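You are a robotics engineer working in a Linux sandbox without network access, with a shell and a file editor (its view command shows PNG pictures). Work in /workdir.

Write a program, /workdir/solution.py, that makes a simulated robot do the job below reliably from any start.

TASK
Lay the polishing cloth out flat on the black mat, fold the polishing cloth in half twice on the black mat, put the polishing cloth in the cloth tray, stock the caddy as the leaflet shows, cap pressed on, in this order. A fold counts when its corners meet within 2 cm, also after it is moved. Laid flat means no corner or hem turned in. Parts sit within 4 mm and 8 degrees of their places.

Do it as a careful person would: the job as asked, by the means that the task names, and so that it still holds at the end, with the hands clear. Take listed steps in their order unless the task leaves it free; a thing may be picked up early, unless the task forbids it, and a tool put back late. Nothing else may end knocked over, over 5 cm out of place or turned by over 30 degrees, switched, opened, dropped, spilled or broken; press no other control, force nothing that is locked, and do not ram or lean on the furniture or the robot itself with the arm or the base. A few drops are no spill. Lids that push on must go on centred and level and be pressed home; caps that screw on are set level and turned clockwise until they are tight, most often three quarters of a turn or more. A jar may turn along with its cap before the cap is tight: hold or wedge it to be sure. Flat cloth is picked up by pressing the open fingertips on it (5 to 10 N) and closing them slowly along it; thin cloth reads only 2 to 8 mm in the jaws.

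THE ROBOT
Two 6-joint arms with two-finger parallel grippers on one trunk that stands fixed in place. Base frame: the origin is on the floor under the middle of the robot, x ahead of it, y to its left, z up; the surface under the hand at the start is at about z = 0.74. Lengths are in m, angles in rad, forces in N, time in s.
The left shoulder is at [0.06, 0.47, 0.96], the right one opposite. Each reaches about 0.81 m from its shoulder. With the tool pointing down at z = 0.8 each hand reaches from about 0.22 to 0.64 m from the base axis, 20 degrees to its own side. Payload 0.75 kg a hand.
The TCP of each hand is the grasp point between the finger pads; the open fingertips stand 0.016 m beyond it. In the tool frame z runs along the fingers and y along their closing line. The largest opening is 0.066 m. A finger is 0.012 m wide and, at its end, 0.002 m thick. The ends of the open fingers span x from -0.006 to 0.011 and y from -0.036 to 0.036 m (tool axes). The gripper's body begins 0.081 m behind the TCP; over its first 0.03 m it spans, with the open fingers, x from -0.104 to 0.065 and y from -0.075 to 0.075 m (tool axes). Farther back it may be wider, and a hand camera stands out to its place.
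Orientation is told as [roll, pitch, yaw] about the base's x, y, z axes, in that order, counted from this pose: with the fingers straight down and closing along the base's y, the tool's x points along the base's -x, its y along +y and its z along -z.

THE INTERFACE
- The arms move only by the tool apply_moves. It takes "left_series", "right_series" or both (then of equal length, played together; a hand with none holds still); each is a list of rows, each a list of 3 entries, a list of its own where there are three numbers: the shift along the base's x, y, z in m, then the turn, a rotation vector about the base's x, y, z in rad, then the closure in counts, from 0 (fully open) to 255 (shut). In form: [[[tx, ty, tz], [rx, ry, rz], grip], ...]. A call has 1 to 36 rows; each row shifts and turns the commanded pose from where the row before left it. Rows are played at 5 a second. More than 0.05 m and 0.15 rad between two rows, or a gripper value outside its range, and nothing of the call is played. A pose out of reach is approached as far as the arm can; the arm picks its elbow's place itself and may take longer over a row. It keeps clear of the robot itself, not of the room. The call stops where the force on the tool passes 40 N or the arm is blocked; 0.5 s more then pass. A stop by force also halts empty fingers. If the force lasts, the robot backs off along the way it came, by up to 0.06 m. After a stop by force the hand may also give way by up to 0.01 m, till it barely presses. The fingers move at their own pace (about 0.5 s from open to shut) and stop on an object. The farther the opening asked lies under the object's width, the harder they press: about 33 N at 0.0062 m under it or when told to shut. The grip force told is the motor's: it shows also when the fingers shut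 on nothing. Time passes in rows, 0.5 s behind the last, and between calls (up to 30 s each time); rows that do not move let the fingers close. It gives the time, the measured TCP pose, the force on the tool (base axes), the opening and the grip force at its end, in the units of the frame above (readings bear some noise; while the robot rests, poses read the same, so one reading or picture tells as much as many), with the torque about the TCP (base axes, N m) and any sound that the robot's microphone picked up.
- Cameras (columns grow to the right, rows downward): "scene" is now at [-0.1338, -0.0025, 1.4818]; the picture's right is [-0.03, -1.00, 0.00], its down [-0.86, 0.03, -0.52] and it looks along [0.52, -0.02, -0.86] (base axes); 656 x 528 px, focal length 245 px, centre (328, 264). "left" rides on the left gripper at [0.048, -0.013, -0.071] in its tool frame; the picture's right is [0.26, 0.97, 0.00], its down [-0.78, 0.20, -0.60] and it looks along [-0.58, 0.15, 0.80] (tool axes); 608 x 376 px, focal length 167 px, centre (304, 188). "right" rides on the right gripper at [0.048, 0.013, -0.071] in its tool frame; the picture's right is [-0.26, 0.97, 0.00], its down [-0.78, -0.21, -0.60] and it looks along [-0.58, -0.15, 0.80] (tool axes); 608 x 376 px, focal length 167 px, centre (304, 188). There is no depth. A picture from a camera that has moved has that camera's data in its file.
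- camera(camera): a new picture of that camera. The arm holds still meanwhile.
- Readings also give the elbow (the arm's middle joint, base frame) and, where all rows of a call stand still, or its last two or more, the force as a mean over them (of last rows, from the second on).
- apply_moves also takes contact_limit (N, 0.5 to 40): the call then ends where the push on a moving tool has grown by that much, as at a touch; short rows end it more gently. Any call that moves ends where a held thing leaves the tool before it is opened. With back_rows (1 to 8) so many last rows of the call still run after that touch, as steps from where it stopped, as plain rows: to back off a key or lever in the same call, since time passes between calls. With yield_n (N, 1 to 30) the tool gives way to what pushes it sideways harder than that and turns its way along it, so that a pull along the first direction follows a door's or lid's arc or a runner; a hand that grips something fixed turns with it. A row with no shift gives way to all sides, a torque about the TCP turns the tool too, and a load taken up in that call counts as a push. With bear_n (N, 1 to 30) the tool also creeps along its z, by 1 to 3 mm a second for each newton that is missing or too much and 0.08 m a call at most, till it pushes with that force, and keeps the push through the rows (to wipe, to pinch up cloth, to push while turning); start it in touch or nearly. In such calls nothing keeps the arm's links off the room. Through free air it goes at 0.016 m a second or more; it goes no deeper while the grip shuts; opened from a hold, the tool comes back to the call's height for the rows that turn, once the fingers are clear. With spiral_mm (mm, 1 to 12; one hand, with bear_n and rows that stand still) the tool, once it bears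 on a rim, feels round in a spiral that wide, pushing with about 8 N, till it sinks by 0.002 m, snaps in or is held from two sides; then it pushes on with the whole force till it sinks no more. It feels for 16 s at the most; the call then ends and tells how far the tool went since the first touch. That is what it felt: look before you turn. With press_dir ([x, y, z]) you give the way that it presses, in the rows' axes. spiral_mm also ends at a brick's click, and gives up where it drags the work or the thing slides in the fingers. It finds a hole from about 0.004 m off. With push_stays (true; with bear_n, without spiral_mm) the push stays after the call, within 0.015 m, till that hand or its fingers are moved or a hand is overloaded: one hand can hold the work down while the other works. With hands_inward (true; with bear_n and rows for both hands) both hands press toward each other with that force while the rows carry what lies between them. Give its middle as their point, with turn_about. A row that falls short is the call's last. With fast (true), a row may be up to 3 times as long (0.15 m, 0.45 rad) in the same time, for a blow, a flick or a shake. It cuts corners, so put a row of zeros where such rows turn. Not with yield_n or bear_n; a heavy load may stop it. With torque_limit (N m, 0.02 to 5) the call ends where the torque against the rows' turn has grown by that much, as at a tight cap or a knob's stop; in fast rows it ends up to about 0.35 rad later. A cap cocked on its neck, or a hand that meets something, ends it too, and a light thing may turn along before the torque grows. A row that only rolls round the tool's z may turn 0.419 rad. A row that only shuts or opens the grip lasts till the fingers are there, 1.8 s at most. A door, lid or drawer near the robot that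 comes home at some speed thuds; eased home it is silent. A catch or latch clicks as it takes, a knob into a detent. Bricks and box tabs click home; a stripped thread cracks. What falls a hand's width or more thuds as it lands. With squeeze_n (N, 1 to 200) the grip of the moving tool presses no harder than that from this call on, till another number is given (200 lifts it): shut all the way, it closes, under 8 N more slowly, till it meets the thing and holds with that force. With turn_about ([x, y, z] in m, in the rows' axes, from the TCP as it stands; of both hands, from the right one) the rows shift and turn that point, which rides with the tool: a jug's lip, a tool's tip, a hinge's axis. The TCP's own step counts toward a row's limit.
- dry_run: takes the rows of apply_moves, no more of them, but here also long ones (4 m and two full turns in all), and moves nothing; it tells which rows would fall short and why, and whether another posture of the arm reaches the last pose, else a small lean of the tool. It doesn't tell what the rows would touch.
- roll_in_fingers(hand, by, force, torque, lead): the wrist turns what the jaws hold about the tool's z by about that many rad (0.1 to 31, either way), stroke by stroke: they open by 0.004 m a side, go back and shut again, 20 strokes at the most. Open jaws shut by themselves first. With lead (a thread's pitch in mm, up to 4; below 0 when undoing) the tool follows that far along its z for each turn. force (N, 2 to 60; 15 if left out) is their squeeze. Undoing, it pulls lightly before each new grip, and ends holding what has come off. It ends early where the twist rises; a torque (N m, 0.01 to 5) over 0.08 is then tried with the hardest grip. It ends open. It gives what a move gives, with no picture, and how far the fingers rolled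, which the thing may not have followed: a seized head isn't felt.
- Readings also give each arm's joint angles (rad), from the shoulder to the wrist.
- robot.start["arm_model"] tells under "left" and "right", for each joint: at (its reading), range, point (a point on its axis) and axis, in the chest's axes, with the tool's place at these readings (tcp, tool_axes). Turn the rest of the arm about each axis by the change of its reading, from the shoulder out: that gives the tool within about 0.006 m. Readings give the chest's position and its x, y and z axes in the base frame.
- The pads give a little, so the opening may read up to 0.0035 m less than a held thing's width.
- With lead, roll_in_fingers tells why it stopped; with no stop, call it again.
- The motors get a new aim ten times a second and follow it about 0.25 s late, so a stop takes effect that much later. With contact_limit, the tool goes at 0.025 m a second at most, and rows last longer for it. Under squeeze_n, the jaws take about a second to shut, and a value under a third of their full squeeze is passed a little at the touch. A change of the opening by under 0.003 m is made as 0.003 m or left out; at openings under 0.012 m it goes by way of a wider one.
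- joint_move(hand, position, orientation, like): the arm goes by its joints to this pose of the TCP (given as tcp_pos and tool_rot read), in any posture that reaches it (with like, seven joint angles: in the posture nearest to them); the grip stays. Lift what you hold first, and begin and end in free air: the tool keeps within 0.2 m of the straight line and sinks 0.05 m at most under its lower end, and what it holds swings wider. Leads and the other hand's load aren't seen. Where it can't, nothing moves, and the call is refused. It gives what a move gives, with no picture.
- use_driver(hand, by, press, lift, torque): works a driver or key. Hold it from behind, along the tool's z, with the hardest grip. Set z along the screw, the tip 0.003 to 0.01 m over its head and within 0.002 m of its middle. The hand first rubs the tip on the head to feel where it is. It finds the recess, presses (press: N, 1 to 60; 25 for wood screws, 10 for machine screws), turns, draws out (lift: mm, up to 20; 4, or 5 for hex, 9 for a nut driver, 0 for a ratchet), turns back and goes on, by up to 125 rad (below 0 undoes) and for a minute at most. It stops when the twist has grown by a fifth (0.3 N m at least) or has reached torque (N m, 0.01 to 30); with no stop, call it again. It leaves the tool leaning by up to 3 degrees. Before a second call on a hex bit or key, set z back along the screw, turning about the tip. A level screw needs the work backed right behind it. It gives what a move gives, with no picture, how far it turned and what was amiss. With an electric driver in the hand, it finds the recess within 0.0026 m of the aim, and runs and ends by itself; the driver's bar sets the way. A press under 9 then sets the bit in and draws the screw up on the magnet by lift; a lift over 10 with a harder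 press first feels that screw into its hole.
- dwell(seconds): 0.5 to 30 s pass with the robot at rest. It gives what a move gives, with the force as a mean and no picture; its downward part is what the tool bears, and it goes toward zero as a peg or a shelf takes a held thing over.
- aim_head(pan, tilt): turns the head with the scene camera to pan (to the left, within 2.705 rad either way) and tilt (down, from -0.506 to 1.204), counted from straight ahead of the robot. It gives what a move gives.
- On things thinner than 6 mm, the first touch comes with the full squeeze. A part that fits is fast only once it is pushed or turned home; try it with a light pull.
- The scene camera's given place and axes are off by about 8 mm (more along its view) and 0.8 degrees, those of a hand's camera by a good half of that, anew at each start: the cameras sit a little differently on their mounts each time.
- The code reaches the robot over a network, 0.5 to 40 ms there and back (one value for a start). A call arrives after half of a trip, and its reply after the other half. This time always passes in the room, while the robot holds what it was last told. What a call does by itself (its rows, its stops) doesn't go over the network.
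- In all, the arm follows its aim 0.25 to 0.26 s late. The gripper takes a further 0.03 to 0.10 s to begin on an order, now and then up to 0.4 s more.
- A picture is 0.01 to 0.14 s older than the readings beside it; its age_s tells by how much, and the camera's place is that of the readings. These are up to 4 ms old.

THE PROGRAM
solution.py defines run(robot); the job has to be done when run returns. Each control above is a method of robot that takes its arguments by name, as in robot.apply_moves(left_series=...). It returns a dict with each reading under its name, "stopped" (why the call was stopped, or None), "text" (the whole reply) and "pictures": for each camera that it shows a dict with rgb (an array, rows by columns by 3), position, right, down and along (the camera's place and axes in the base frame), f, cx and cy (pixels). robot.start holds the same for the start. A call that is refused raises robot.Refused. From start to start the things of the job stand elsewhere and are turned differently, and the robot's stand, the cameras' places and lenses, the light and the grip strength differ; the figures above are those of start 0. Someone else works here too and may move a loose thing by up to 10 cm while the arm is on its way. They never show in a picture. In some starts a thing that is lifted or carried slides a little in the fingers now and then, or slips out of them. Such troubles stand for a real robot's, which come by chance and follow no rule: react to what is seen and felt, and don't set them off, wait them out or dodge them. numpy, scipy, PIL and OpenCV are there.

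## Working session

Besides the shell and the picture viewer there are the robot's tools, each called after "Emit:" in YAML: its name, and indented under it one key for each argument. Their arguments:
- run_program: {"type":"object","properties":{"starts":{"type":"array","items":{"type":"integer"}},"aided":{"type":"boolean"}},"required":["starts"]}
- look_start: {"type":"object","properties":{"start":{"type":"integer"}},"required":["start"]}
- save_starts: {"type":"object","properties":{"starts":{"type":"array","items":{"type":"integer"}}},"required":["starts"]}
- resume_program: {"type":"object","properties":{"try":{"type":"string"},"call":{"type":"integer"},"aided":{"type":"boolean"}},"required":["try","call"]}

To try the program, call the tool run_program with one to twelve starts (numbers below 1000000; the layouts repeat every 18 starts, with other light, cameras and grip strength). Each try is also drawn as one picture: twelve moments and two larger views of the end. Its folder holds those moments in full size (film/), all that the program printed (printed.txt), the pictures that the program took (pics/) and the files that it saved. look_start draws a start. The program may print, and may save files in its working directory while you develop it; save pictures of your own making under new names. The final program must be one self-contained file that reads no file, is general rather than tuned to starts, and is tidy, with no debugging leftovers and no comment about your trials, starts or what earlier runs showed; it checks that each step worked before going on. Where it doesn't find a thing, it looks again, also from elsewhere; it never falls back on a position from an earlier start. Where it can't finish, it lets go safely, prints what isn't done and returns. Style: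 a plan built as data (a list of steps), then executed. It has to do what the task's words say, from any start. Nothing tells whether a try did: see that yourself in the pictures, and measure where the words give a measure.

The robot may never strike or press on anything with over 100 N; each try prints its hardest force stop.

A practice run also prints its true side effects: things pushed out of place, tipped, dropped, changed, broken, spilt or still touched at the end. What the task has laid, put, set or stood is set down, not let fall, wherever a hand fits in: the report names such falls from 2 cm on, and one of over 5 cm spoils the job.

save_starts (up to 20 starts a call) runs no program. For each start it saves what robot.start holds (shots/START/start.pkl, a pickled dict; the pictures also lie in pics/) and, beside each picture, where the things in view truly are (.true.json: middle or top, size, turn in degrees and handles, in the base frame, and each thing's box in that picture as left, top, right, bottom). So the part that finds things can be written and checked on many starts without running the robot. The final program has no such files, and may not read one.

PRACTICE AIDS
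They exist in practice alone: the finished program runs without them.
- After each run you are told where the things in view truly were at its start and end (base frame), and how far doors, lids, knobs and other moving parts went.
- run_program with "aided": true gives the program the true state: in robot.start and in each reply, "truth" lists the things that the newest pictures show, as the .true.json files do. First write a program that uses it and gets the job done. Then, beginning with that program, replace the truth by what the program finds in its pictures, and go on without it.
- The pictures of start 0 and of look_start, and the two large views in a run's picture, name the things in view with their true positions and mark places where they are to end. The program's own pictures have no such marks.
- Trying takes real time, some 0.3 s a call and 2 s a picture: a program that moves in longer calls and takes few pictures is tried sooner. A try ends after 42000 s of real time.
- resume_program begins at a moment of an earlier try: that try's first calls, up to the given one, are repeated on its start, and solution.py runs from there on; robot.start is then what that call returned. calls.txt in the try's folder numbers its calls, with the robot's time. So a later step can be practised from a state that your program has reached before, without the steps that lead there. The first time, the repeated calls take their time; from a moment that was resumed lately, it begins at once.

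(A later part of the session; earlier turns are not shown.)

```bash
cd /workdir; cat dev/src/00_base.py dev/src/10_arm.py
```

```text
"""Fold the polishing cloth, put it in its tray and stock the cleaning caddy."""
import itertools
from dataclasses import dataclass
from functools import partial
from operator import itemgetter
from typing import Callable

import cv2
import numpy as np
from scipy import ndimage
from scipy.optimize import least_squares
from scipy.spatial.transform import Rotation

TABLE = 0.74
MAT_TOP = TABLE + 0.002
MAT_SIDE = 0.42
UP = np.array([0.0, 0.0, 1.0])
HANDS = ("left", "right")
first_item = itemgetter(0)


class Failed(Exception):
    """A step that did not work."""


# ---------------------------------------------------------------- geometry

def rot_z(a):
    c, s = np.cos(a), np.sin(a)
    return np.array([[c, -s, 0.0], [s, c, 0.0], [0.0, 0.0, 1.0]])


def rot_y(a):
    c, s = np.cos(a), np.sin(a)
    return np.array([[c, 0.0, s], [0.0, 1.0, 0.0], [-s, 0.0, c]])


def turn(vector):
    return cv2.Rodrigues(np.asarray(vector, float))[0]


def turn_vector(matrix):
    return Rotation.from_matrix(matrix).as_rotvec()


def unit(v):
    v = np.asarray(v, float)
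    return v / max(np.linalg.norm(v), 1e-12)


def wrap(a):
    return (a + np.pi) % (2 * np.pi) - np.pi


def bearing(v):
    return np.arctan2(v[1], v[0])


def heading(a):
    return np.array([np.cos(a), np.sin(a), 0.0])


def quarters(yaw):
    """The four ways of a square turned by `yaw`: back, right, ahead, left."""
    return np.array([heading(yaw + k * np.pi / 2) for k in (2, 3, 0, 1)])


def at_height(p, z):
    return np.array([p[0], p[1], z])


def apart(a, b):
    """Level distance of two places."""
    return float(np.hypot(a[0] - b[0], a[1] - b[1]))


FINGERS_DOWN = np.diag([-1.0, 1.0, -1.0])


def tool_axes(yaw, lean=0.0):
    """Fingers closing level, across the way `yaw`, and leaning that way by `lean`."""
    return rot_z(yaw) @ rot_y(-lean) @ FINGERS_DOWN


# ---------------------------------------------------------------- arms

UPPER_ARM = np.array([0.05955, 0.0, 0.3])
FOREARM = 0.3
HAND_LENGTH = 0.1997
JOINT_LOW = np.array([-3.0, -1.75, 0.36, -3.0, -1.75, -2.98])
JOINT_HIGH = np.array([3.0, 1.19, 3.04, 3.0, 2.12, 2.98])
JOINT_PLAY = np.array([2.0, 8.5, 6.0, 1.0, 2.0, 3.5]) * 1e-3
JOINT_STIFFNESS = np.array([90.0, 205.0, 265.0, 45.0, 105.0, 20.0])
ARM_ERROR_SPREAD = np.r_[[0.008] * 3, [0.006] * 2, 0.015, 0.008, 0.008, [0.04] * 3,
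                         [0.006] * 3, [0.006] * 3]
NO_ERROR = np.zeros(len(ARM_ERROR_SPREAD))
OPENING = 0.066
FINGERTIP = np.array([0.0035, 0.0, 0.016])
# The hand as balls in the tool's frame: x, y, z, radius. A finger's y counts from its pad.
FINGER_BALLS = np.array([[0.003, 0.001, 0.011, 0.005], [0.003, 0.004, -0.002, 0.007],
                         [0.002, 0.008, -0.020, 0.011], [0.0, 0.013, -0.042, 0.018],
                         [0.0, 0.016, -0.066, 0.022]])
HAND_BALLS = np.array([[0.0, 0.048, -0.100, 0.030], [0.0, -0.048, -0.100, 0.030],
                       [0.0, 0.0, -0.105, 0.038], [0.052, 0.0, -0.078, 0.022],
                       [-0.050, 0.0, -0.135, 0.030], [-0.095, 0.012, -0.125, 0.032],
                       [-0.095, -0.012, -0.125, 0.032], [0.0, 0.0, -0.150, 0.040]])


def read_axes(angles):
    return Rotation.from_euler("xyz", angles).as_matrix() @ FINGERS_DOWN


def picture_axes(picture):
    u, _, v = np.linalg.svd(np.stack([picture["right"], picture["down"], picture["along"]], 1))
    return u @ v


class Arm:
    """Kinematics of one arm. `error` holds the shoulder's shift and tilt, the joints'
    offsets and the shift and turn of the camera's mount."""

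    def __init__(self, name, start):
        self.name = name
        self.side = 1 if name == "left" else -1
        self.shoulder = np.add(start["chest position"], start["arm_model"][name]["point"][1])
        self.error = NO_ERROR
        self.lead = np.zeros(6)
        self.push = np.zeros(6)
        self.grip = 0
        self.read(start)
        picture = start["pictures"][name]
        place, axes = self.forward(self.joints, NO_ERROR)
        self.mount = axes.T @ (picture["position"] - place), axes.T @ picture_axes(picture)

    def read(self, reply):
        q, s = reply[self.name + "_joint angles"], -self.side
        self.joints = self.refine(np.array([s * q[0], q[1], q[3], s * q[4], q[5], s * q[6]]),
                                  reply[self.name + "_tcp_pos"],
                                  read_axes(reply[self.name + "_tool_rot"]))
        self.width = reply[self.name + "_width"]
        self.force = np.array(reply[self.name + "_contact_force"])

    def refine(self, joints, place, axes):
        """Coarse joint readings, sharpened by the pose read with them."""
        def miss(q):
            p, r = self.forward(q, NO_ERROR)
            return np.r_[p - place, 0.2 * turn_vector(r @ axes.T)]
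        now = miss(joints)
        slope = np.stack([(miss(joints + d) - now) / 1e-5 for d in 1e-5 * np.eye(6)], 1)
        return joints - np.linalg.solve(slope.T @ slope + 1e-3 * np.eye(6), slope.T @ now)

    def chain(self, joints, error=None):
        """Elbow, wrist and the tool's axes."""
        e = self.error if error is None else error
        q = joints + e[5:11]
        waist = turn([e[3], e[4], 0.0]) @ rot_z(q[0])
        elbow = self.shoulder + e[:3] + waist @ rot_y(q[1]) @ UPPER_ARM
        forearm = waist @ rot_y(q[1] + q[2])
        axes = forearm @ rot_z(q[3]) @ rot_y(q[4]) @ rot_z(q[5])
        return elbow, elbow + FOREARM * forearm[:, 2], axes

    def forward(self, joints, error=None):
        _, wrist, axes = self.chain(joints, error)
        return wrist + HAND_LENGTH * axes[:, 2], axes

    def camera_pose(self, joints, error=None):
        e = self.error if error is None else error
        place, axes = self.forward(joints, e)
        return place + axes @ (self.mount[0] + e[11:14]), axes @ turn(e[14:17]) @ self.mount[1]

    def inverse(self, place, axes, near=None):
        """Joint readings for a true pose, the wrist unrolled or else nearest to `near`."""
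        e = self.error
        base = turn([e[3], e[4], 0.0])
        wrist = base.T @ (place - HAND_LENGTH * axes[:, 2] - self.shoulder - e[:3])
        upper, span = np.linalg.norm(UPPER_ARM), np.linalg.norm(wrist)
        cosine = (span ** 2 - upper ** 2 - FOREARM ** 2) / (2 * upper * FOREARM)
        if abs(cosine) >= 1:
            return None
        bend, crook = np.arccos(cosine), np.arctan2(UPPER_ARM[0], UPPER_ARM[2])
        waist = bearing(wrist)
        lift = (np.arctan2(np.hypot(wrist[0], wrist[1]), wrist[2]) - crook
                - np.arctan2(FOREARM * np.sin(bend), upper + FOREARM * cosine))
        m = (base @ rot_z(waist) @ rot_y(lift + bend + crook)).T @ axes
        roll, pitch = np.arctan2(m[1, 2], m[0, 2]), np.arccos(np.clip(m[2, 2], -1, 1))
        options = []
        for r, p in ((roll, pitch), (wrap(roll + np.pi), -pitch)):
            rest = (rot_z(r) @ rot_y(p)).T @ m
            options.append(np.array([waist, lift, bend + crook, r, p, bearing(rest[:, 0])]) - e[5:11])
        best = min(options, key=lambda q: abs(q[3] - (0.0 if near is None else near[3])))
        return best if (best > JOINT_LOW).all() and (best < JOINT_HIGH).all() else None

    @property
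    def pose(self):
        return self.forward(self.joints)

    @property
    def place(self):
        return self.pose[0]

    @property
    def tip(self):
        place, axes = self.pose
        return place + axes @ FINGERTIP

    def give(self, force, offset):
        """How far the soft joints give when the tool's point `offset` pushes with `force`."""
        poses = [self.forward(self.joints + d) for d in np.r_[np.zeros((1, 6)), 1e-5 * np.eye(6)]]
        points = np.array([place + axes @ offset for place, axes in poses])
        return (points[1:] - points[0]) @ force / 1e-5 / JOINT_STIFFNESS

    def balls(self, joints, width):
        """Middles and radii of balls that fill the fingers, the hand and the forearm."""
        elbow, wrist, axes = self.chain(joints)
        finger = FINGER_BALLS + [0.0, width / 2, 0.0, 0.0]
        hand = np.r_[finger, finger * [1, -1, 1, 1], HAND_BALLS]
        middles = wrist + (hand[:, :3] + [0.0, 0.0, HAND_LENGTH]) @ axes.T
        return np.r_[middles, np.linspace(wrist, elbow, 6)], np.r_[hand[:, 3], [0.05] * 6]

    def outward(self, place):
        return bearing(np.asarray(place)[:2] - self.shoulder[:2])

    def strain(self, pose):
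        """Grows as a pose nears full stretch, a straight wrist or a joint's end."""
        q = self.inverse(*pose)
        if q is None or q[2] < 0.42:
            return np.inf
        return (4 * max(0.0, 0.75 - q[2]) + 4 * max(0.0, 0.4 - q[4]) + 0.2 * abs(q[3])
                + max(0.0, abs(q[5]) - 2.2))

    def within_reach(self, point, axes, offset=FINGERTIP):
        """The pose with the tool's point `offset` at `point`, leaning outward if it has to."""
        hinge = np.cross(heading(self.outward(point)), UP)
        for elbow, lean in itertools.product((0.55, 0.4), np.arange(0.0, 1.0, 0.03)):
            leaning = turn(lean * hinge) @ axes
            joints = self.inverse(point - leaning @ offset, leaning)
            if joints is not None and joints[2] > elbow:
                return point - leaning @ offset, leaning
        raise Failed(f"a place is out of the {self.name} arm's reach")


def gap_between(a, b):
    """The least gap of two sets of balls."""
    return float((np.linalg.norm(a[0][:, None] - b[0], axis=2) - a[1][:, None] - b[1]).min())


def closure(width):
    return int(round(np.clip(255 * (1 - width / OPENING), 0, 255)))


def blend(a, b, share):
    return a[0] + share * (b[0] - a[0]), turn(share * turn_vector(b[1] @ a[1].T)) @ a[1]


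def steps_between(a, b, pace):
    """Rows needed from one pose to the next at `pace` metres a row."""
    spin = np.linalg.norm(turn_vector(b[1] @ a[1].T))
    return max(np.linalg.norm(b[0] - a[0]) / pace, spin / min(0.11, 6 * pace))


class Rig:
    """The robot, moved in true poses."""

    def __init__(self, robot):
        self.robot = robot
        self.arms = {name: Arm(name, robot.start) for name in HANDS}
        self.left, self.right = self.arms["left"], self.arms["right"]
        self.scene_error = np.zeros(6)
        self.snaps = 0

    def call(self, control, **arguments):
        try:
            reply = getattr(self.robot, control)(**arguments)
        except self.robot.Refused as refusal:
            raise Failed(f"the robot refused a move ({refusal})") from None
        self.snaps += "snap" in reply["text"].partition("heard:")[2].partition("\n")[0]
        for arm in self.arms.values():
            arm.read(reply)
            if reply["stopped"]:
                arm.push, arm.lead = np.zeros(6), np.zeros(6)
        return reply

    def rows(self, arm, path):
        """Rows along a joint path, led by the joints' friction."""
        rows, before = [], arm.joints
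        aim = arm.forward(before + arm.lead, NO_ERROR)
        for joints in path:
            arm.lead = np.clip(arm.lead + 8 * (joints - before), -JOINT_PLAY, JOINT_PLAY)
            place, axes = arm.forward(joints + arm.lead, NO_ERROR)
            shift, spin = place - aim[0], turn_vector(axes @ aim[1].T)
            share = min(1.0, 0.0495 / (np.linalg.norm(shift) + 1e-9),
                        0.148 / (np.linalg.norm(spin) + 1e-9))
            rows.append([(share * shift).tolist(), (share * spin).tolist(), arm.grip])
            aim, before = (aim[0] + share * shift, turn(share * spin) @ aim[1]), joints
        return rows

    def play(self, paths, **options):
        """Runs joint paths of equal length; tells why they were stopped, if they were."""
        series = {arm.name + "_series": self.rows(arm, path) for arm, path in paths.items()}
        for first in range(0, len(next(iter(series.values()))), 36):
            part = {name: rows[first:first + 36] for name, rows in series.items()}
            stopped = self.call("apply_moves", **part, **options)["stopped"]
            if stopped:
                return stopped
        return None

    def follow(self, routes, pace=0.025, **options):
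        """Straight lines through each arm's poses, the arms keeping in step."""
        poses = {arm: [arm.pose] + list(route) for arm, route in routes.items()}
        paths = {arm: [arm.joints] for arm in routes}
        for leg in range(len(next(iter(routes.values())))):
            count = max(steps_between(p[leg], p[leg + 1], pace) for p in poses.values())
            count = max(1, int(np.ceil(count - 0.05)))
            for (arm, p), k in itertools.product(poses.items(), range(1, count + 1)):
                joints = arm.inverse(*blend(p[leg], p[leg + 1], k / count), near=paths[arm][-1])
                if joints is None and k == count:
                    raise Failed(f"a place is out of the {arm.name} arm's reach")
                paths[arm].append(paths[arm][-1] if joints is None else joints)
        return self.play({arm: path[1:] for arm, path in paths.items()}, **options)

    def settle(self, goals, within=0.001, tries=4):
        """Corrects what the soft joints have left undone."""
        for _ in range(tries):
            off = {arm: [goal] for arm, goal in goals.items()
                   if steps_between(arm.pose, goal, within) > 1}
            if not off or self.follow(off):
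                break

    def swing(self, goals, pace=0.04):
        """Goes by the joints, through free air."""
        ends = {arm: arm.inverse(*goal) for arm, goal in goals.items()}
        if any(end is None for end in ends.values()):
            raise Failed("a place is out of reach")
        plain = {arm: end for arm, end in ends.items() if min(arm.joints[4], end[4]) > 0.12}
        count = 1
        for arm, end in plain.items():
            poses = [arm.forward(q) for q in np.linspace(arm.joints, end, 9)]
            longest = max(steps_between(a, b, pace) for a, b in zip(poses, poses[1:]))
            count = max(count, int(np.ceil(8 * longest)))
        if plain and self.play({arm: np.linspace(arm.joints, end, count + 1)[1:] for arm, end in plain.items()}):
            raise Failed("a hand was stopped on its way")
        for arm, end in ends.items():
            if arm not in plain or np.abs(arm.joints - end).max() > 0.3:
                self.take_posture(arm, end)

    def take_posture(self, arm, joints):
        place, axes = arm.forward(joints, NO_ERROR)
        q, s, before = joints.tolist(), -arm.side, arm.joints
        self.call("joint_move", hand=arm.name, position=place.tolist(),
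                  orientation=Rotation.from_matrix(axes @ FINGERS_DOWN).as_euler("xyz").tolist(),
                  like=[s * q[0], q[1], 0.0, q[2], s * q[3], q[4], s * q[5]])
        arm.lead = JOINT_PLAY * np.sign(joints - before)
        if np.linalg.norm(arm.place - arm.forward(joints)[0]) > 0.04:
            raise Failed(f"the {arm.name} arm did not arrive")

    def stand(self, closures, **options):
        """Rows that only work the fingers."""
        series = {}
        for arm, values in closures.items():
            series[arm.name + "_series"] = [[[0, 0, 0], [0, 0, 0], int(v)] for v in values]
            arm.grip = int(values[-1])
        return self.call("apply_moves", **series, **options)

    def bear(self, forces, offset=FINGERTIP):
        """Aims the joints so far beyond where they are that the tools push straight, without drift."""
        series = {}
        for arm, force in forces.items():
            push = arm.give(force, offset)
            old, new = (arm.forward(arm.joints + q, NO_ERROR) for q in (arm.push, push))
            count = int(np.ceil(steps_between(old, new, 0.006))) + 1
            row = [((new[0] - old[0]) / count).tolist(), (turn_vector(new[1] @ old[1].T) / count).tolist(), arm.grip]
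            series[arm], arm.push = [row] * count, push
        length = max(map(len, series.values())) + 2
        return self.call("apply_moves", **{
            arm.name + "_series": rows + [[[0, 0, 0], [0, 0, 0], arm.grip]] * (length - len(rows))
            for arm, rows in series.items()})["stopped"]

    def press(self, arms, force, offset=FINGERTIP):
        """Comes down from just above a surface till each tool bears on it with about `force`."""
        asked = dict.fromkeys(arms, 0.0)
        missing = dict.fromkeys(arms, force + 2.0)
        for _ in range(6):
            asked = {arm: asked[arm] + missing[arm] for arm in missing}
            if self.bear({arm: -value * UP for arm, value in asked.items()}, offset):
                raise Failed("a hand struck something")
            missing = {arm: force - arm.force[2] for arm in asked if abs(force - arm.force[2]) > 0.2 * force}
            if not missing:
                break

    def ease(self, arms):
        self.bear({arm: np.zeros(3) for arm in arms})

    def nudge(self, shifts, closures=None, rows=2):
        """Shifts the commanded poses, whatever the hands touch, while the fingers go to `closures`."""
        series = {}
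        for arm, shift in shifts.items():
            last = arm.grip if closures is None else closures
            grips, arm.grip = np.linspace(arm.grip, last, rows + 1)[1:], last
            series[arm.name + "_series"] = [[(shift / rows).tolist(), [0, 0, 0], int(g)] for g in grips]
        return self.call("apply_moves", **series)["stopped"]

    def open_to(self, arms, width):
        self.stand({arm: [closure(width)] * 2 for arm in arms})

    def look(self, arm=None):
        """A picture from a hand's camera, or else from the head's."""
        name = arm.name if arm else "scene"
        picture = self.robot.camera(camera=name)["pictures"][name]
        return View(self, arm, picture)
```

```bash
cd /workdir; cat dev/src/40_cloth.py
```

```text
# ---------------------------------------------------------------- handling the cloth

CLOTH_SIDE = 0.30
CLOTH_IN_JAWS = 0.0009
PINCH_OPENING = 0.048
PINCH_FORCE = 8.0
DRAG_REACH = 0.69
STROKE_REACH = 0.71
FRONT = 0.29
OPEN_AREA = 0.07


@dataclass
class Hold:
    """A pinch: its place, the tool's yaw and lean, and what it costs the arm."""
    arm: Arm
    point: np.ndarray
    yaw: float
    lean: float
    cost: float = 0.0

    def pose(self, height=0.0):
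        axes = tool_axes(self.yaw, self.lean)
        return self.point + height * UP - axes @ FINGERTIP, axes

    def balls(self):
        return self.arm.balls(self.arm.inverse(*self.pose()), PINCH_OPENING)


def surface_under(room, point):
    return at_height(point, MAT_TOP if room.mat_margin(point) > -0.02 else TABLE)


def holds_at(arm, point, across, twist=0.0):
    """The ways to pinch at a point with the jaws closing about along `across`, best first."""
    holds = []
    for side, off, lean in itertools.product((-1, 1), np.unique([-twist, -twist / 2, 0.0, twist / 2, twist]),
                                             np.arange(-0.7, 0.75, 0.1)):
        hold = Hold(arm, point, bearing(across) + side * np.pi / 2 + off, lean)
        hold.cost = (max(arm.strain(hold.pose(h)) for h in (0.0, 0.03)) + 2 * abs(lean) + 2 * abs(off)
                     + 0.1 * abs(wrap(hold.yaw - arm.outward(point))))
        if np.isfinite(hold.cost):
            holds.append(hold)
    return sorted(holds, key=lambda hold: hold.cost)


def hold_pair(lefts, rights):
    """The best two pinches that keep the hands apart, with their cost."""
    shapes = {id(hold): hold.balls() for hold in lefts[:40] + rights[:40]}
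    for pair in sorted(itertools.product(lefts[:40], rights[:40]), key=lambda p: p[0].cost + p[1].cost):
        if gap_between(*(shapes[id(hold)] for hold in pair)) > 0.02:
            return list(pair), pair[0].cost + pair[1].cost
    return None, np.inf


def pinch(rig, holds, opening=PINCH_OPENING):
    """Presses the open fingertips on the cloth and gathers it between them."""
    for attempt in range(3):
        empty = [hold for hold in holds if attempt == 0 or hold.arm.width < CLOTH_IN_JAWS]
        for hold in empty:
            hold.arm.grip = closure(opening + 0.006 * attempt)
        if attempt == 0:
            rig.swing({h.arm: h.arm.within_reach(h.point + 0.09 * UP, h.pose()[1]) for h in holds})
        else:
            rig.follow({h.arm: [h.pose(0.025)] for h in empty}, 0.008)
        low = {hold.arm: hold.pose(0.007) for hold in empty}
        rig.follow({arm: [pose] for arm, pose in low.items()}, 0.018)
        rig.settle(low, 0.001, 3)
        rig.press(low, PINCH_FORCE + 2 * attempt)
        rig.nudge({arm: 0 * UP for arm in low}, 255, rows=7)
        rig.ease(low)
        if all(hold.arm.width > CLOTH_IN_JAWS for hold in holds):
            return
    rig.open_to([hold.arm for hold in holds], opening)
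    raise Failed("the fingers did not pick the cloth up")


def carry(rig, routes, pace=0.018):
    """Takes the fingertips through their places and axes; the cloth must stay in the jaws."""
    for station in zip(*routes.values()):
        goals = {arm: [arm.within_reach(*pose)] for arm, pose in zip(routes, station)}
        for _ in range(3):
            stopped = rig.follow(goals, pace)
            if any(arm.width < CLOTH_IN_JAWS / 2 for arm in routes):
                raise Failed("the cloth slipped out of the fingers")
            if not stopped:
                break
            if "left the tool" not in stopped:
                raise Failed("a hand struck something")


def spread(rig, outward):
    """Lets go with the fingertips on the mat, so that they smooth the pinch out."""
    rig.press(outward, 5.0)
    rig.nudge({arm: way * PINCH_OPENING / 2 for arm, way in outward.items()}, closure(PINCH_OPENING), rows=5)
    rig.ease(outward)


def tauten(rig, most):
    """Parts the hands till the cloth between them is taut; gives their span."""
    span = apart(rig.left.tip, rig.right.tip)
    while span < most:
        line = unit(at_height(rig.left.tip - rig.right.tip, 0.0))
        carry(rig, {arm: [(arm.tip + arm.side * 0.004 * line, arm.pose[1])] for arm in rig.arms.values()})
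        before, span = span, apart(rig.left.tip, rig.right.tip)
        if span < before + 0.003 or (rig.right.force - rig.left.force) @ line > 2 * 6.0:
            break
    return span


def best_place(cloth, room, yaw):
    """Where on the mat the open cloth has most room."""
    free = cloth.free_mat(room)
    side = np.linspace(-1, 1, 31)
    border = np.r_[[(a, b, 0) for a in side for b in (-1, 1)], [(a, b, 0) for a in (-1, 1) for b in side]]
    border = border @ rot_z(yaw).T * CLOTH_SIDE / 2
    steps = np.arange(-0.06, 0.061, 0.005)
    places = room.mat + np.array([(x, y, 0.0) for x in steps for y in steps])
    clear = cloth.plan.at(free, places[:, None] + border).min(1)
    liked = room.mat + [-0.03, 0.0, 0.0]
    return places[np.argmax(np.minimum(clear, 0.03) - 0.1 * np.linalg.norm(places - liked, axis=1))]


def drag(job, cloth, goal):
    """Draws the cloth by its leading hem, raised so that it clears the mat's edge."""
    rig, room = job.rig, job.room
    way = max(quarters(room.mat_yaw), key=lambda n: n @ (goal - cloth.middle))
    normal = max(quarters(cloth.yaw), key=lambda n: n @ way)
    point = surface_under(room, cloth.rim(cloth.middle, way) - 0.02 * normal)
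    length = (goal - point) @ way + (0.0 if cloth.area > OPEN_AREA else CLOTH_SIDE / 2)
    options = []
    for arm in rig.arms.values():
        steps = [s for s in np.linspace(0, max(length, 0.05), 41) if apart(point + s * way, arm.shoulder) < DRAG_REACH]
        for hold in holds_at(arm, point, np.cross(UP, normal), 0.3)[:1] if steps else ():
            options.append((max(steps) - 0.02 * hold.cost, max(steps), hold))
    if not options:
        raise Failed("the cloth is out of reach")
    _, length, hold = max(options, key=lambda option: option[0])
    pinch(rig, [hold], 0.045)
    axes = tool_axes(hold.yaw)
    carry(rig, {hold.arm: [(at_height(point + share * length * way, MAT_TOP + height), axes)
                           for share, height in ((0.15, 0.03), (0.7, 0.03), (1.0, 0.01))]}, 0.02)
    spread(rig, {hold.arm: 0 * UP})


def stroke_routes(lines, turned=0.0):
    """Each hand's poses along its line, turning with the cloth; None where they are out of reach
    or the hands would meet."""
    if any(apart(point, arm.shoulder) > STROKE_REACH for arm, line in lines.items() for point in line):
        return None
    for ends in itertools.product((0.0, 1.3, -1.3), repeat=2):
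        stations = {arm: list(zip(line, np.linspace(end - turned, end, len(line))))
                    for end, (arm, line) in zip(ends, lines.items())}
        if any(abs(yaw) > 0.5 and point[0] < FRONT for own in stations.values() for point, yaw in own):
            continue
        try:
            routes = {arm: [arm.within_reach(point, tool_axes(yaw)) for point, yaw in own]
                      for arm, own in stations.items()}
        except Failed:
            continue
        shapes = [[arm.balls(arm.inverse(*pose), 0.0) for pose in route] for arm, route in routes.items()]
        if min(gap_between(a, b) for a, b in zip(*shapes)) > 0.02:
            return routes
    return None


def corner_strokes(job, cloth, goal):
    """Strokes that take the two corners that lag most toward their places round `goal`."""
    rig, room = job.rig, job.room
    normals = quarters(room.mat_yaw)
    wanted = goal + (normals + np.roll(normals, 1, 0)) * CLOTH_SIDE / 2
    lags = [(wanted - cloth.corners)[[k, (k + 1) % 4]].mean(0) @ normals[k] for k in range(4)]
    partly_off = room.mat_margin(cloth.corners[[0, 3]]).min() < -0.02 and lags[1] > 0.03
    usable = cloth.plan.places[(cloth.depth > 0.011) & (cloth.free_mat(room, 0.02) > 0.028)]
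    for k in [1] if partly_off else np.argsort(lags)[::-1][:2]:
        ends = [k, (k + 1) % 4]
        if not len(usable):
            break
        starts = np.array([at_height(usable[np.linalg.norm(usable - c, axis=1).argmin()], MAT_TOP)
                           for c in cloth.corners[ends]])
        offsets = (starts - cloth.corners[ends]) * [1, 1, 0]
        if np.linalg.norm(offsets, axis=1).max() > 0.08:
            continue
        goals = wanted[ends] + offsets @ rot_z(room.mat_yaw - cloth.yaw).T
        if partly_off:
            goals += min(0.0, (starts[0] - goals[0]) @ normals[2]) * normals[2]
        for share, arms in itertools.product(np.arange(1.0, 0.19, -0.05), itertools.permutations(rig.arms.values())):
            routes = stroke_routes({arm: np.linspace(a, a + share * (b - a), 4) for arm, a, b in zip(arms, starts, goals)})
            if routes:
                return routes
    return None


def stroke(rig, routes, opening=0.004):
    """Presses the fingertips on the cloth and slides it with them."""
    for arm in routes:
        arm.grip = closure(opening)
    rig.swing({arm: arm.within_reach(place + axes @ FINGERTIP + 0.08 * UP, axes)
               for arm, ((place, axes), *_) in routes.items()})
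    low = {arm: (route[0][0] + 0.008 * UP, route[0][1]) for arm, route in routes.items()}
    rig.follow({arm: [pose] for arm, pose in low.items()}, 0.018)
    rig.settle(low, 0.0015, 2)
    rig.press(routes, 5.0)
    heights = {arm: (arm.place - route[0][0])[2] * UP for arm, route in routes.items()}
    stopped = rig.follow({arm: [(place + heights[arm], axes) for place, axes in route[1:]]
                          for arm, route in routes.items()}, 0.012, bear_n=3, press_dir=[0, 0, -1])
    for arm in routes:
        arm.push = np.zeros(6)
    rig.nudge(dict.fromkeys(routes, 0.025 * UP))
    if stopped:
        raise Failed("a hand struck something")


def lay_flat(job):
    for attempt in range(10):
        cloth = Cloth(job.overview(), job.room)
        goal = best_place(cloth, job.room, job.room.mat_yaw)
        on_mat = cloth.plan.at(cloth.free_mat(job.room), cloth.outline).min() > 0.006
        report(job, cloth, on_mat)  # DBG
        if cloth.is_flat and on_mat and apart(cloth.centre, goal) < 0.02:
            return cloth
        try:
            if routes := corner_strokes(job, cloth, goal):
                stroke(job.rig, routes)
            else:
                drag(job, cloth, goal)
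        except Failed as trouble:
            print("Laying the cloth out again:", trouble)
            let_cloth_go(job)
    raise Failed("the cloth does not lie flat")


def let_cloth_go(job):
    """Lowers whatever cloth is in the jaws to the mat, and opens them."""
    rig = job.rig
    holding = [arm for arm in rig.arms.values() if arm.grip == 255 and arm.width > CLOTH_IN_JAWS / 2]
    if holding:
        rig.follow({arm: [arm.within_reach(at_height(arm.tip + [0.05, 0, 0], MAT_TOP + 0.025), arm.pose[1])]
                    for arm in holding}, 0.02)
    rig.open_to(rig.arms.values(), PINCH_OPENING)
```

```bash
cd /workdir; cat dev/src/45_fold.py
```

```text
# ---------------------------------------------------------------- folding

RIDGE_OPENING = 0.043
RIDGE_WIDTH = 0.016
LONGEST_HALF = 0.144
HANG_HEIGHT = 0.168
LAY_FROM = 0.56
# Way gone, height and tilt of the fingertips while hanging cloth is drawn down on the mat.
LAY = ((0.005, 0.150, 0.55), (0.06, 0.132, 0.50), (0.12, 0.112, 0.38), (0.17, 0.085, 0.22),
       (0.22, 0.048, 0.08), (0.26, 0.015, 0.0))
# The arch lies so far from the strip's end and from its hems, and is raised between two openings.
ARCH_ALONG = 0.045
ARCH_INSET = 0.034
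ARCH_OPENINGS = 0.056, 0.040
HEM_SLOPE = 0.70
HEM_OPENING = 0.036
HEM_DEPTH = 0.021
HEM_HEIGHT = 0.002
SPINE_ALONG = 0.042
ROLLED_WRIST = np.array([0.0, 0.0, 0.0, 1.5, 0.0, 0.0])
# Share of the way and height of the fingertips while a fold is turned over, and each hand's roll and bend.
FLIP = ((0.015, 0.050, (0.3, 0.5), (0.6, 1.3)), (0.1, 0.080, (0.7, 0.3), (0.9, 0.9)),
        (0.275, 0.100, (1.1, 0.15), (1.25, 0.5)), (0.5, 0.105, (1.57, 0.0), (1.57, 0.0)),
        (0.725, 0.100, (2.0, -0.15), (2.0, -0.15)), (0.9, 0.080, (2.4, -0.3), (2.4, -0.3)),
        (0.985, 0.050, (2.7, -0.5), (2.8, -0.5)), (1.0, 0.014, (np.pi, -0.75), (np.pi, -0.8)))
# The carried layers spread when they are let go, so they are laid this much short and this far out.
FLIP_SHORT = 0.006
FLIP_OUT = -0.002
FLIP_PULL = 0.0
RELEASE = 0.016
TRAY_INNER = 0.034
TRAY_SHIFT = 0.017
TRAY_LEAN = 0.3


def tip_pose(tip, axes):
    return tip - axes @ FINGERTIP, axes


def come_down(rig, poses):
    """Brings the fingertips to their poses just above the cloth, and presses them on it."""
    if rig.follow({arm: [pose] for arm, pose in poses.items()}, 0.018):
        raise Failed("a hand struck something")
    rig.settle(poses, 0.0007, 4)
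    rig.press(poses, PINCH_FORCE)


def close_slowly(rig, shifts, width, rows):
    rig.nudge(shifts, closure(width), rows)
    rig.open_to(shifts, width)


def raise_ridge(rig, cloth):
    """Both hands gather a ridge on the line that halves the cloth between its near and its far edge."""
    holds = []
    for arm in rig.arms.values():
        out = arm.side * cloth.leftward
        point = cloth.rim(cloth.centre, out) - 0.022 * out
        point = (cloth.rim(point, cloth.ahead) + cloth.rim(point, -cloth.ahead)) / 2 + 0.003 * cloth.ahead
        holds.append(Hold(arm, point, bearing(-out), 0.35))
        arm.grip = closure(RIDGE_OPENING)
    rig.swing({h.arm: (h.pose(0.05)[0] + [0.0, 0.02 * h.arm.side, 0.0], h.pose()[1]) for h in holds})
    come_down(rig, {hold.arm: hold.pose(0.007) for hold in holds})
    for width in (RIDGE_WIDTH, 0.0):
        close_slowly(rig, {hold.arm: 0 * UP for hold in holds}, width, 7)
        rig.ease(rig.arms.values())
    return holds


def longer_half(rig, hold):
    """How far the cloth reaches from a hand's shut fingers, toward the robot or away from it."""
    view, tip = rig.look(hold.arm), hold.arm.tip
    camera_side = unit(hold.arm.pose[1][:, 0] * [1, 1, 0])
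    steps = np.r_[np.arange(-0.2, -0.04, 0.001), np.arange(0.04, 0.2, 0.001)]
    pixels = view.pixels(at_height(tip + 0.008 * camera_side, hold.point[2])
                         + steps[:, None] * np.cross(camera_side, UP))
    return np.abs(steps[is_yellow(colours_at(view.rgb, pixels)) & view.shows(pixels)]).max(initial=0.0)


def hang_and_lay(rig, holds):
    """Lifts the ridge till both halves hang, and draws them down on each other toward the robot."""
    middle = (rig.left.tip + rig.right.tip) / 2
    spokes = [(hold.arm.tip - middle) * [1, 1, 0] for hold in holds]

    def go(stations, pace):
        carry(rig, {hold.arm: [(np.array([x, middle[1], MAT_TOP + height]) + spoke, rot_y(-tilt) @ hold.pose()[1])
                               for x, height, tilt in stations] for hold, spoke in zip(holds, spokes)}, pace)

    go([(middle[0], HANG_HEIGHT, 0.0)], 0.02)
    span = tauten(rig, apart(*spokes) + 0.006)
    spokes = [span / 2 * unit(spoke) for spoke in spokes]
    go([(LAY_FROM, HANG_HEIGHT, LAY[0][2])], 0.02)
    rig.call("dwell", seconds=1.0)
    go([(LAY_FROM - gone, height, tilt) for gone, height, tilt in LAY], 0.015)
    rig.open_to(rig.arms.values(), 0.03)


def folded_cloth(job, folds):
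    """The cloth in the head's picture, where it has the shape of so many clean folds."""
    cloth = Cloth(job.overview(), job.room, MAT_TOP + 0.004 * folds)
    short, long = np.sort(cloth.sides)
    probe(job.rig, 'shape', (short, long, cloth.area))  # DBG
    if not (0.135 < short < 0.175 and abs(long - CLOTH_SIDE / folds) < 0.04 and cloth.area > 0.75 * short * long):
        raise Failed("the cloth's corners do not meet")
    return cloth


def fold_once(job):
    rig = job.rig
    cloth = Cloth(job.overview(), job.room)
    if not cloth.is_flat:
        raise Failed("the cloth no longer lies flat")
    holds = raise_ridge(rig, cloth)
    probe(rig, 'ridge', [longer_half(rig, hold) for hold in holds])  # DBG
    if any(hold.arm.width < CLOTH_IN_JAWS or longer_half(rig, hold) > LONGEST_HALF for hold in holds):
        spread(rig, {hold.arm: 0 * UP for hold in holds})
        raise Failed("the fingers did not get the cloth's middle")
    hang_and_lay(rig, holds)
    folded_cloth(job, 1)


def turn_strip(job):
    """Slides the halved cloth round by a quarter turn, its hems to the left, and draws it taut."""
    cloth, mat = folded_cloth(job, 1), job.room.mat
    start, goal = at_height(cloth.centre, MAT_TOP), np.array([mat[0] - 0.015, max(mat[1] + 0.02, -0.035), MAT_TOP])
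    spokes, turned = np.array([[0.02, 0.12, 0.0], [0.03, -0.11, 0.0]]), np.pi / 2 - cloth.yaw
    routes = stroke_routes({
        arm: [start + s * (goal - start) + rot_z(cloth.yaw + s * (turned + 0.06)) @ spoke * (1 + 0.05 * s)
              for s in np.linspace(0, 1, 10)] for arm, spoke in zip(job.rig.arms.values(), spokes)}, turned)
    if not routes:
        raise Failed("the halved cloth is out of reach")
    stroke(job.rig, routes)
    cloth = folded_cloth(job, 1)
    if cloth.sides[0] < cloth.sides[1] or abs(cloth.yaw) > 0.2:
        raise Failed("the halved cloth has not turned with the fingers")


def side_axes(arm, inward, slope):
    """Fingers that point inward and down by `slope`, one above the other."""
    z, x = np.cos(slope) * inward - np.sin(slope) * UP, arm.side * np.cross(UP, inward)
    return np.stack([x, np.cross(z, x), z], 1)


def take_hems(rig, strip, along):
    """The right hand arches both layers near the strip's end; the left one reaches in under the arch.
    Tells whether it has got both."""
    left, right, out = rig.left, rig.right, np.cross(UP, along)
    hem = strip.rim(strip.corners[0] + ARCH_ALONG * along - 0.03 * out, out)
    middle = at_height(strip.rim(hem - ARCH_INSET * out, -along), MAT_TOP) + ARCH_ALONG * along
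    arch = Hold(right, middle + 0.003 * UP, bearing(out), 0.58)
    axes = side_axes(left, -out, HEM_SLOPE)
    tip = (middle + (ARCH_INSET - HEM_DEPTH) * out - 0.002 * along
           + (HEM_HEIGHT + (HEM_OPENING / 2 + 0.003) * np.cos(HEM_SLOPE)) * UP)
    outside = tip_pose(tip + 0.04 * out + 0.004 * UP, axes)
    left.grip, right.grip = closure(HEM_OPENING), closure(ARCH_OPENINGS[0])
    if left.joints[4] > 0:
        rig.take_posture(left, left.inverse(*tip_pose(tip + [0.02, 0.07, 0.1], axes), ROLLED_WRIST))
    rig.follow({left: [outside]}, 0.018)
    rig.swing({right: arch.pose(0.05)})
    come_down(rig, {right: arch.pose(0.006)})
    close_slowly(rig, {right: 0 * UP}, ARCH_OPENINGS[1], 5)
    probe(rig, 'arch')  # DBG
    for pose in (tip_pose(tip + 0.024 * out, axes), tip_pose(tip, axes)):
        rig.follow({left: [pose]}, 0.008)
        rig.settle({left: pose}, 0.001, 2)
        probe(rig, 'in')  # DBG
    close_slowly(rig, {left: 0 * UP}, 0.0, 5)
    rig.ease([right])
    rig.follow({right: [(right.place + 0.05 * UP - 0.04 * out, right.pose[1])],
                left: [tip_pose(tip + 0.02 * UP, axes)]}, 0.015)
    view = rig.look(left)
    beneath = at_height(tip, MAT_TOP + 0.002) + np.array(
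        [a * along + b * out for a in np.arange(-0.01, 0.026, 0.003) for b in np.arange(-0.012, 0.004, 0.003)])
    left_behind = is_yellow(colours_at(view.rgb, view.pixels(beneath))).mean()
    probe(rig, 'lifted', (left_behind, view.pixels(beneath)))  # DBG
    rig.follow({left: [tip_pose(tip, axes)]}, 0.01)
    if left_behind < 0.4 and left.width > CLOTH_IN_JAWS:
        return True
    rig.open_to([left], HEM_OPENING)
    rig.follow({left: [outside]}, 0.01)
    return False


def scoop_fold(rig, arm, nose, out, axes, thick, inner, shift):
    """One fingertip presses on the layers `inner` behind a fold, the other scoops the fold up."""
    outer = 0.012
    axes = turn(np.cross(UP, out) * np.arcsin(0.6 * thick / (inner + outer))) @ axes
    point = at_height(nose + (outer - inner) / 2 * out, MAT_TOP + 0.7 * thick)
    arm.grip = closure(inner + outer)
    rig.swing({arm: arm.within_reach(point + 0.06 * UP, axes)})
    come_down(rig, {arm: arm.within_reach(point + 0.007 * UP, axes)})
    close_slowly(rig, {arm: -shift * out}, 0.0, 7)
    rig.ease([arm])
    if arm.width < CLOTH_IN_JAWS:
        raise Failed("the fingers did not pick the fold up")


def flip_pose(arm, tip, out, roll, bend):
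    """Fingers that hold the cloth from the side, bent against its plane, and rolled over with it."""
    return tip_pose(tip, turn(roll * out) @ side_axes(arm, -arm.side * out, bend))


def flip_route(arm, out, goal):
    """A hand's poses in an arc to the goal, rolling as far as its wrist allows."""
    stations = [(at_height(arm.tip + share * (goal - arm.tip), MAT_TOP + height), *hands[HANDS.index(arm.name)])
                for share, height, *hands in FLIP]
    end, _, last_bend = stations[-1]
    for most in np.arange(np.pi, 2.4, -0.04):
        last = flip_pose(arm, end, out, most, last_bend)
        joints = arm.inverse(*last, arm.joints)
        if joints is not None and joints[2] > 0.6 and -2.92 < joints[5] < 1.0:
            return [flip_pose(arm, tip, out, min(roll, most - 0.15), bend) for tip, roll, bend in stations[:-1]] + [last]
    raise Failed("the far end of the halved cloth is out of reach")


def turn_over(rig, out, goals):
    """Both hands take the strip's end over to their goals."""
    routes = {arm: flip_route(arm, out, goal) for arm, goal in goals.items()}
    for first in range(0, len(FLIP), 2):
        if rig.follow({arm: route[first:first + 2] for arm, route in routes.items()}, 0.018):
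            raise Failed("the hands were stopped while they turned the fold over")
        first == 2 and probe(rig, 'mid')  # DBG
    rig.settle({arm: route[-1] for arm, route in routes.items()}, 0.001, 2)


def draw_out(rig):
    """Opens the jaws a little and draws the fingers out from between the layers."""
    arms = rig.arms.values()
    rig.open_to(arms, RELEASE)
    rig.follow({arm: [(arm.place - 0.045 * arm.pose[1][:, 2], arm.pose[1])] for arm in arms}, 0.01)
    rig.follow({arm: [(arm.place + [-0.04, 0.02 * arm.side, 0.09], arm.pose[1] @ rot_z(0.6 * arm.side))]
                for arm in arms})


def fold_again(job):
    rig = job.rig
    job.park()
    for _ in range(4):
        job.park(rig.right)
        strip = Cloth(rig.look(), job.room, MAT_TOP + 0.004)
        along = unit(at_height(strip.corners[3] - strip.corners[0], 0.0))
        probe(rig, 'before', strip.corners)  # DBG
        if take_hems(rig, strip, along):
            break
    else:
        raise Failed("the fingers did not get both layers of the halved cloth")
    out = np.cross(UP, along)
    end = strip.rim(strip.corners[1] + 0.03 * (along + out), -along)
    scoop_fold(rig, rig.right, strip.rim(end + SPINE_ALONG * along, -out), -out, tool_axes(bearing(-along), 0.25),
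               0.003, 0.03, 0.014)
    far = Cloth(rig.look(), job.room, MAT_TOP + 0.004).corners
    probe(rig, 'spine', far)  # DBG
    goal = far[3] - (ARCH_ALONG + FLIP_SHORT) * along + (FLIP_OUT - HEM_DEPTH) * out
    shift = (((far[2] - rig.right.tip) @ along - SPINE_ALONG - FLIP_SHORT) * along
             + ((goal - rig.left.tip) @ out - FLIP_PULL) * out)
    turn_over(rig, out, {rig.left: goal, rig.right: rig.right.tip + shift})
    probe(rig, 'held')  # DBG
    draw_out(rig)
    folded_cloth(job, 2)


def put_in_tray(job):
    """Grips the folded side and draws the cloth over the tray's rim, so that its layers never hang apart."""
    rig, arm = job.rig, job.rig.right
    cloth = folded_cloth(job, 2)
    tray, yaw = find_tray(rig.look(), job.room)
    scoop_fold(rig, arm, cloth.rim(cloth.centre, -cloth.leftward), -cloth.leftward, tool_axes(cloth.yaw, TRAY_LEAN),
               0.0046, TRAY_INNER, TRAY_SHIFT)
    probe(rig, 'picked')  # DBG
    axes, way = tool_axes(yaw, TRAY_LEAN), heading(yaw - np.pi / 2)
    tips = [at_height(arm.tip + 0.04 * way, TABLE + 0.045)]
    tips += [tray + gone * way + height * UP for gone, height in ((-0.04, 0.041), (0.025, 0.02), (0.06, 0.016))]
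    carry(rig, {arm: [(tip, axes) for tip in tips]}, 0.015)
    rig.open_to([arm], 0.024)
    cloth = folded_cloth(job, 2)
    tray, yaw = find_tray(rig.look(), job.room)
    if np.abs((cloth.outline - tray) @ rot_z(yaw))[:, :2].max() > TRAY_SIDE / 2 + 0.005:
        raise Failed("the cloth does not lie within the tray")
```

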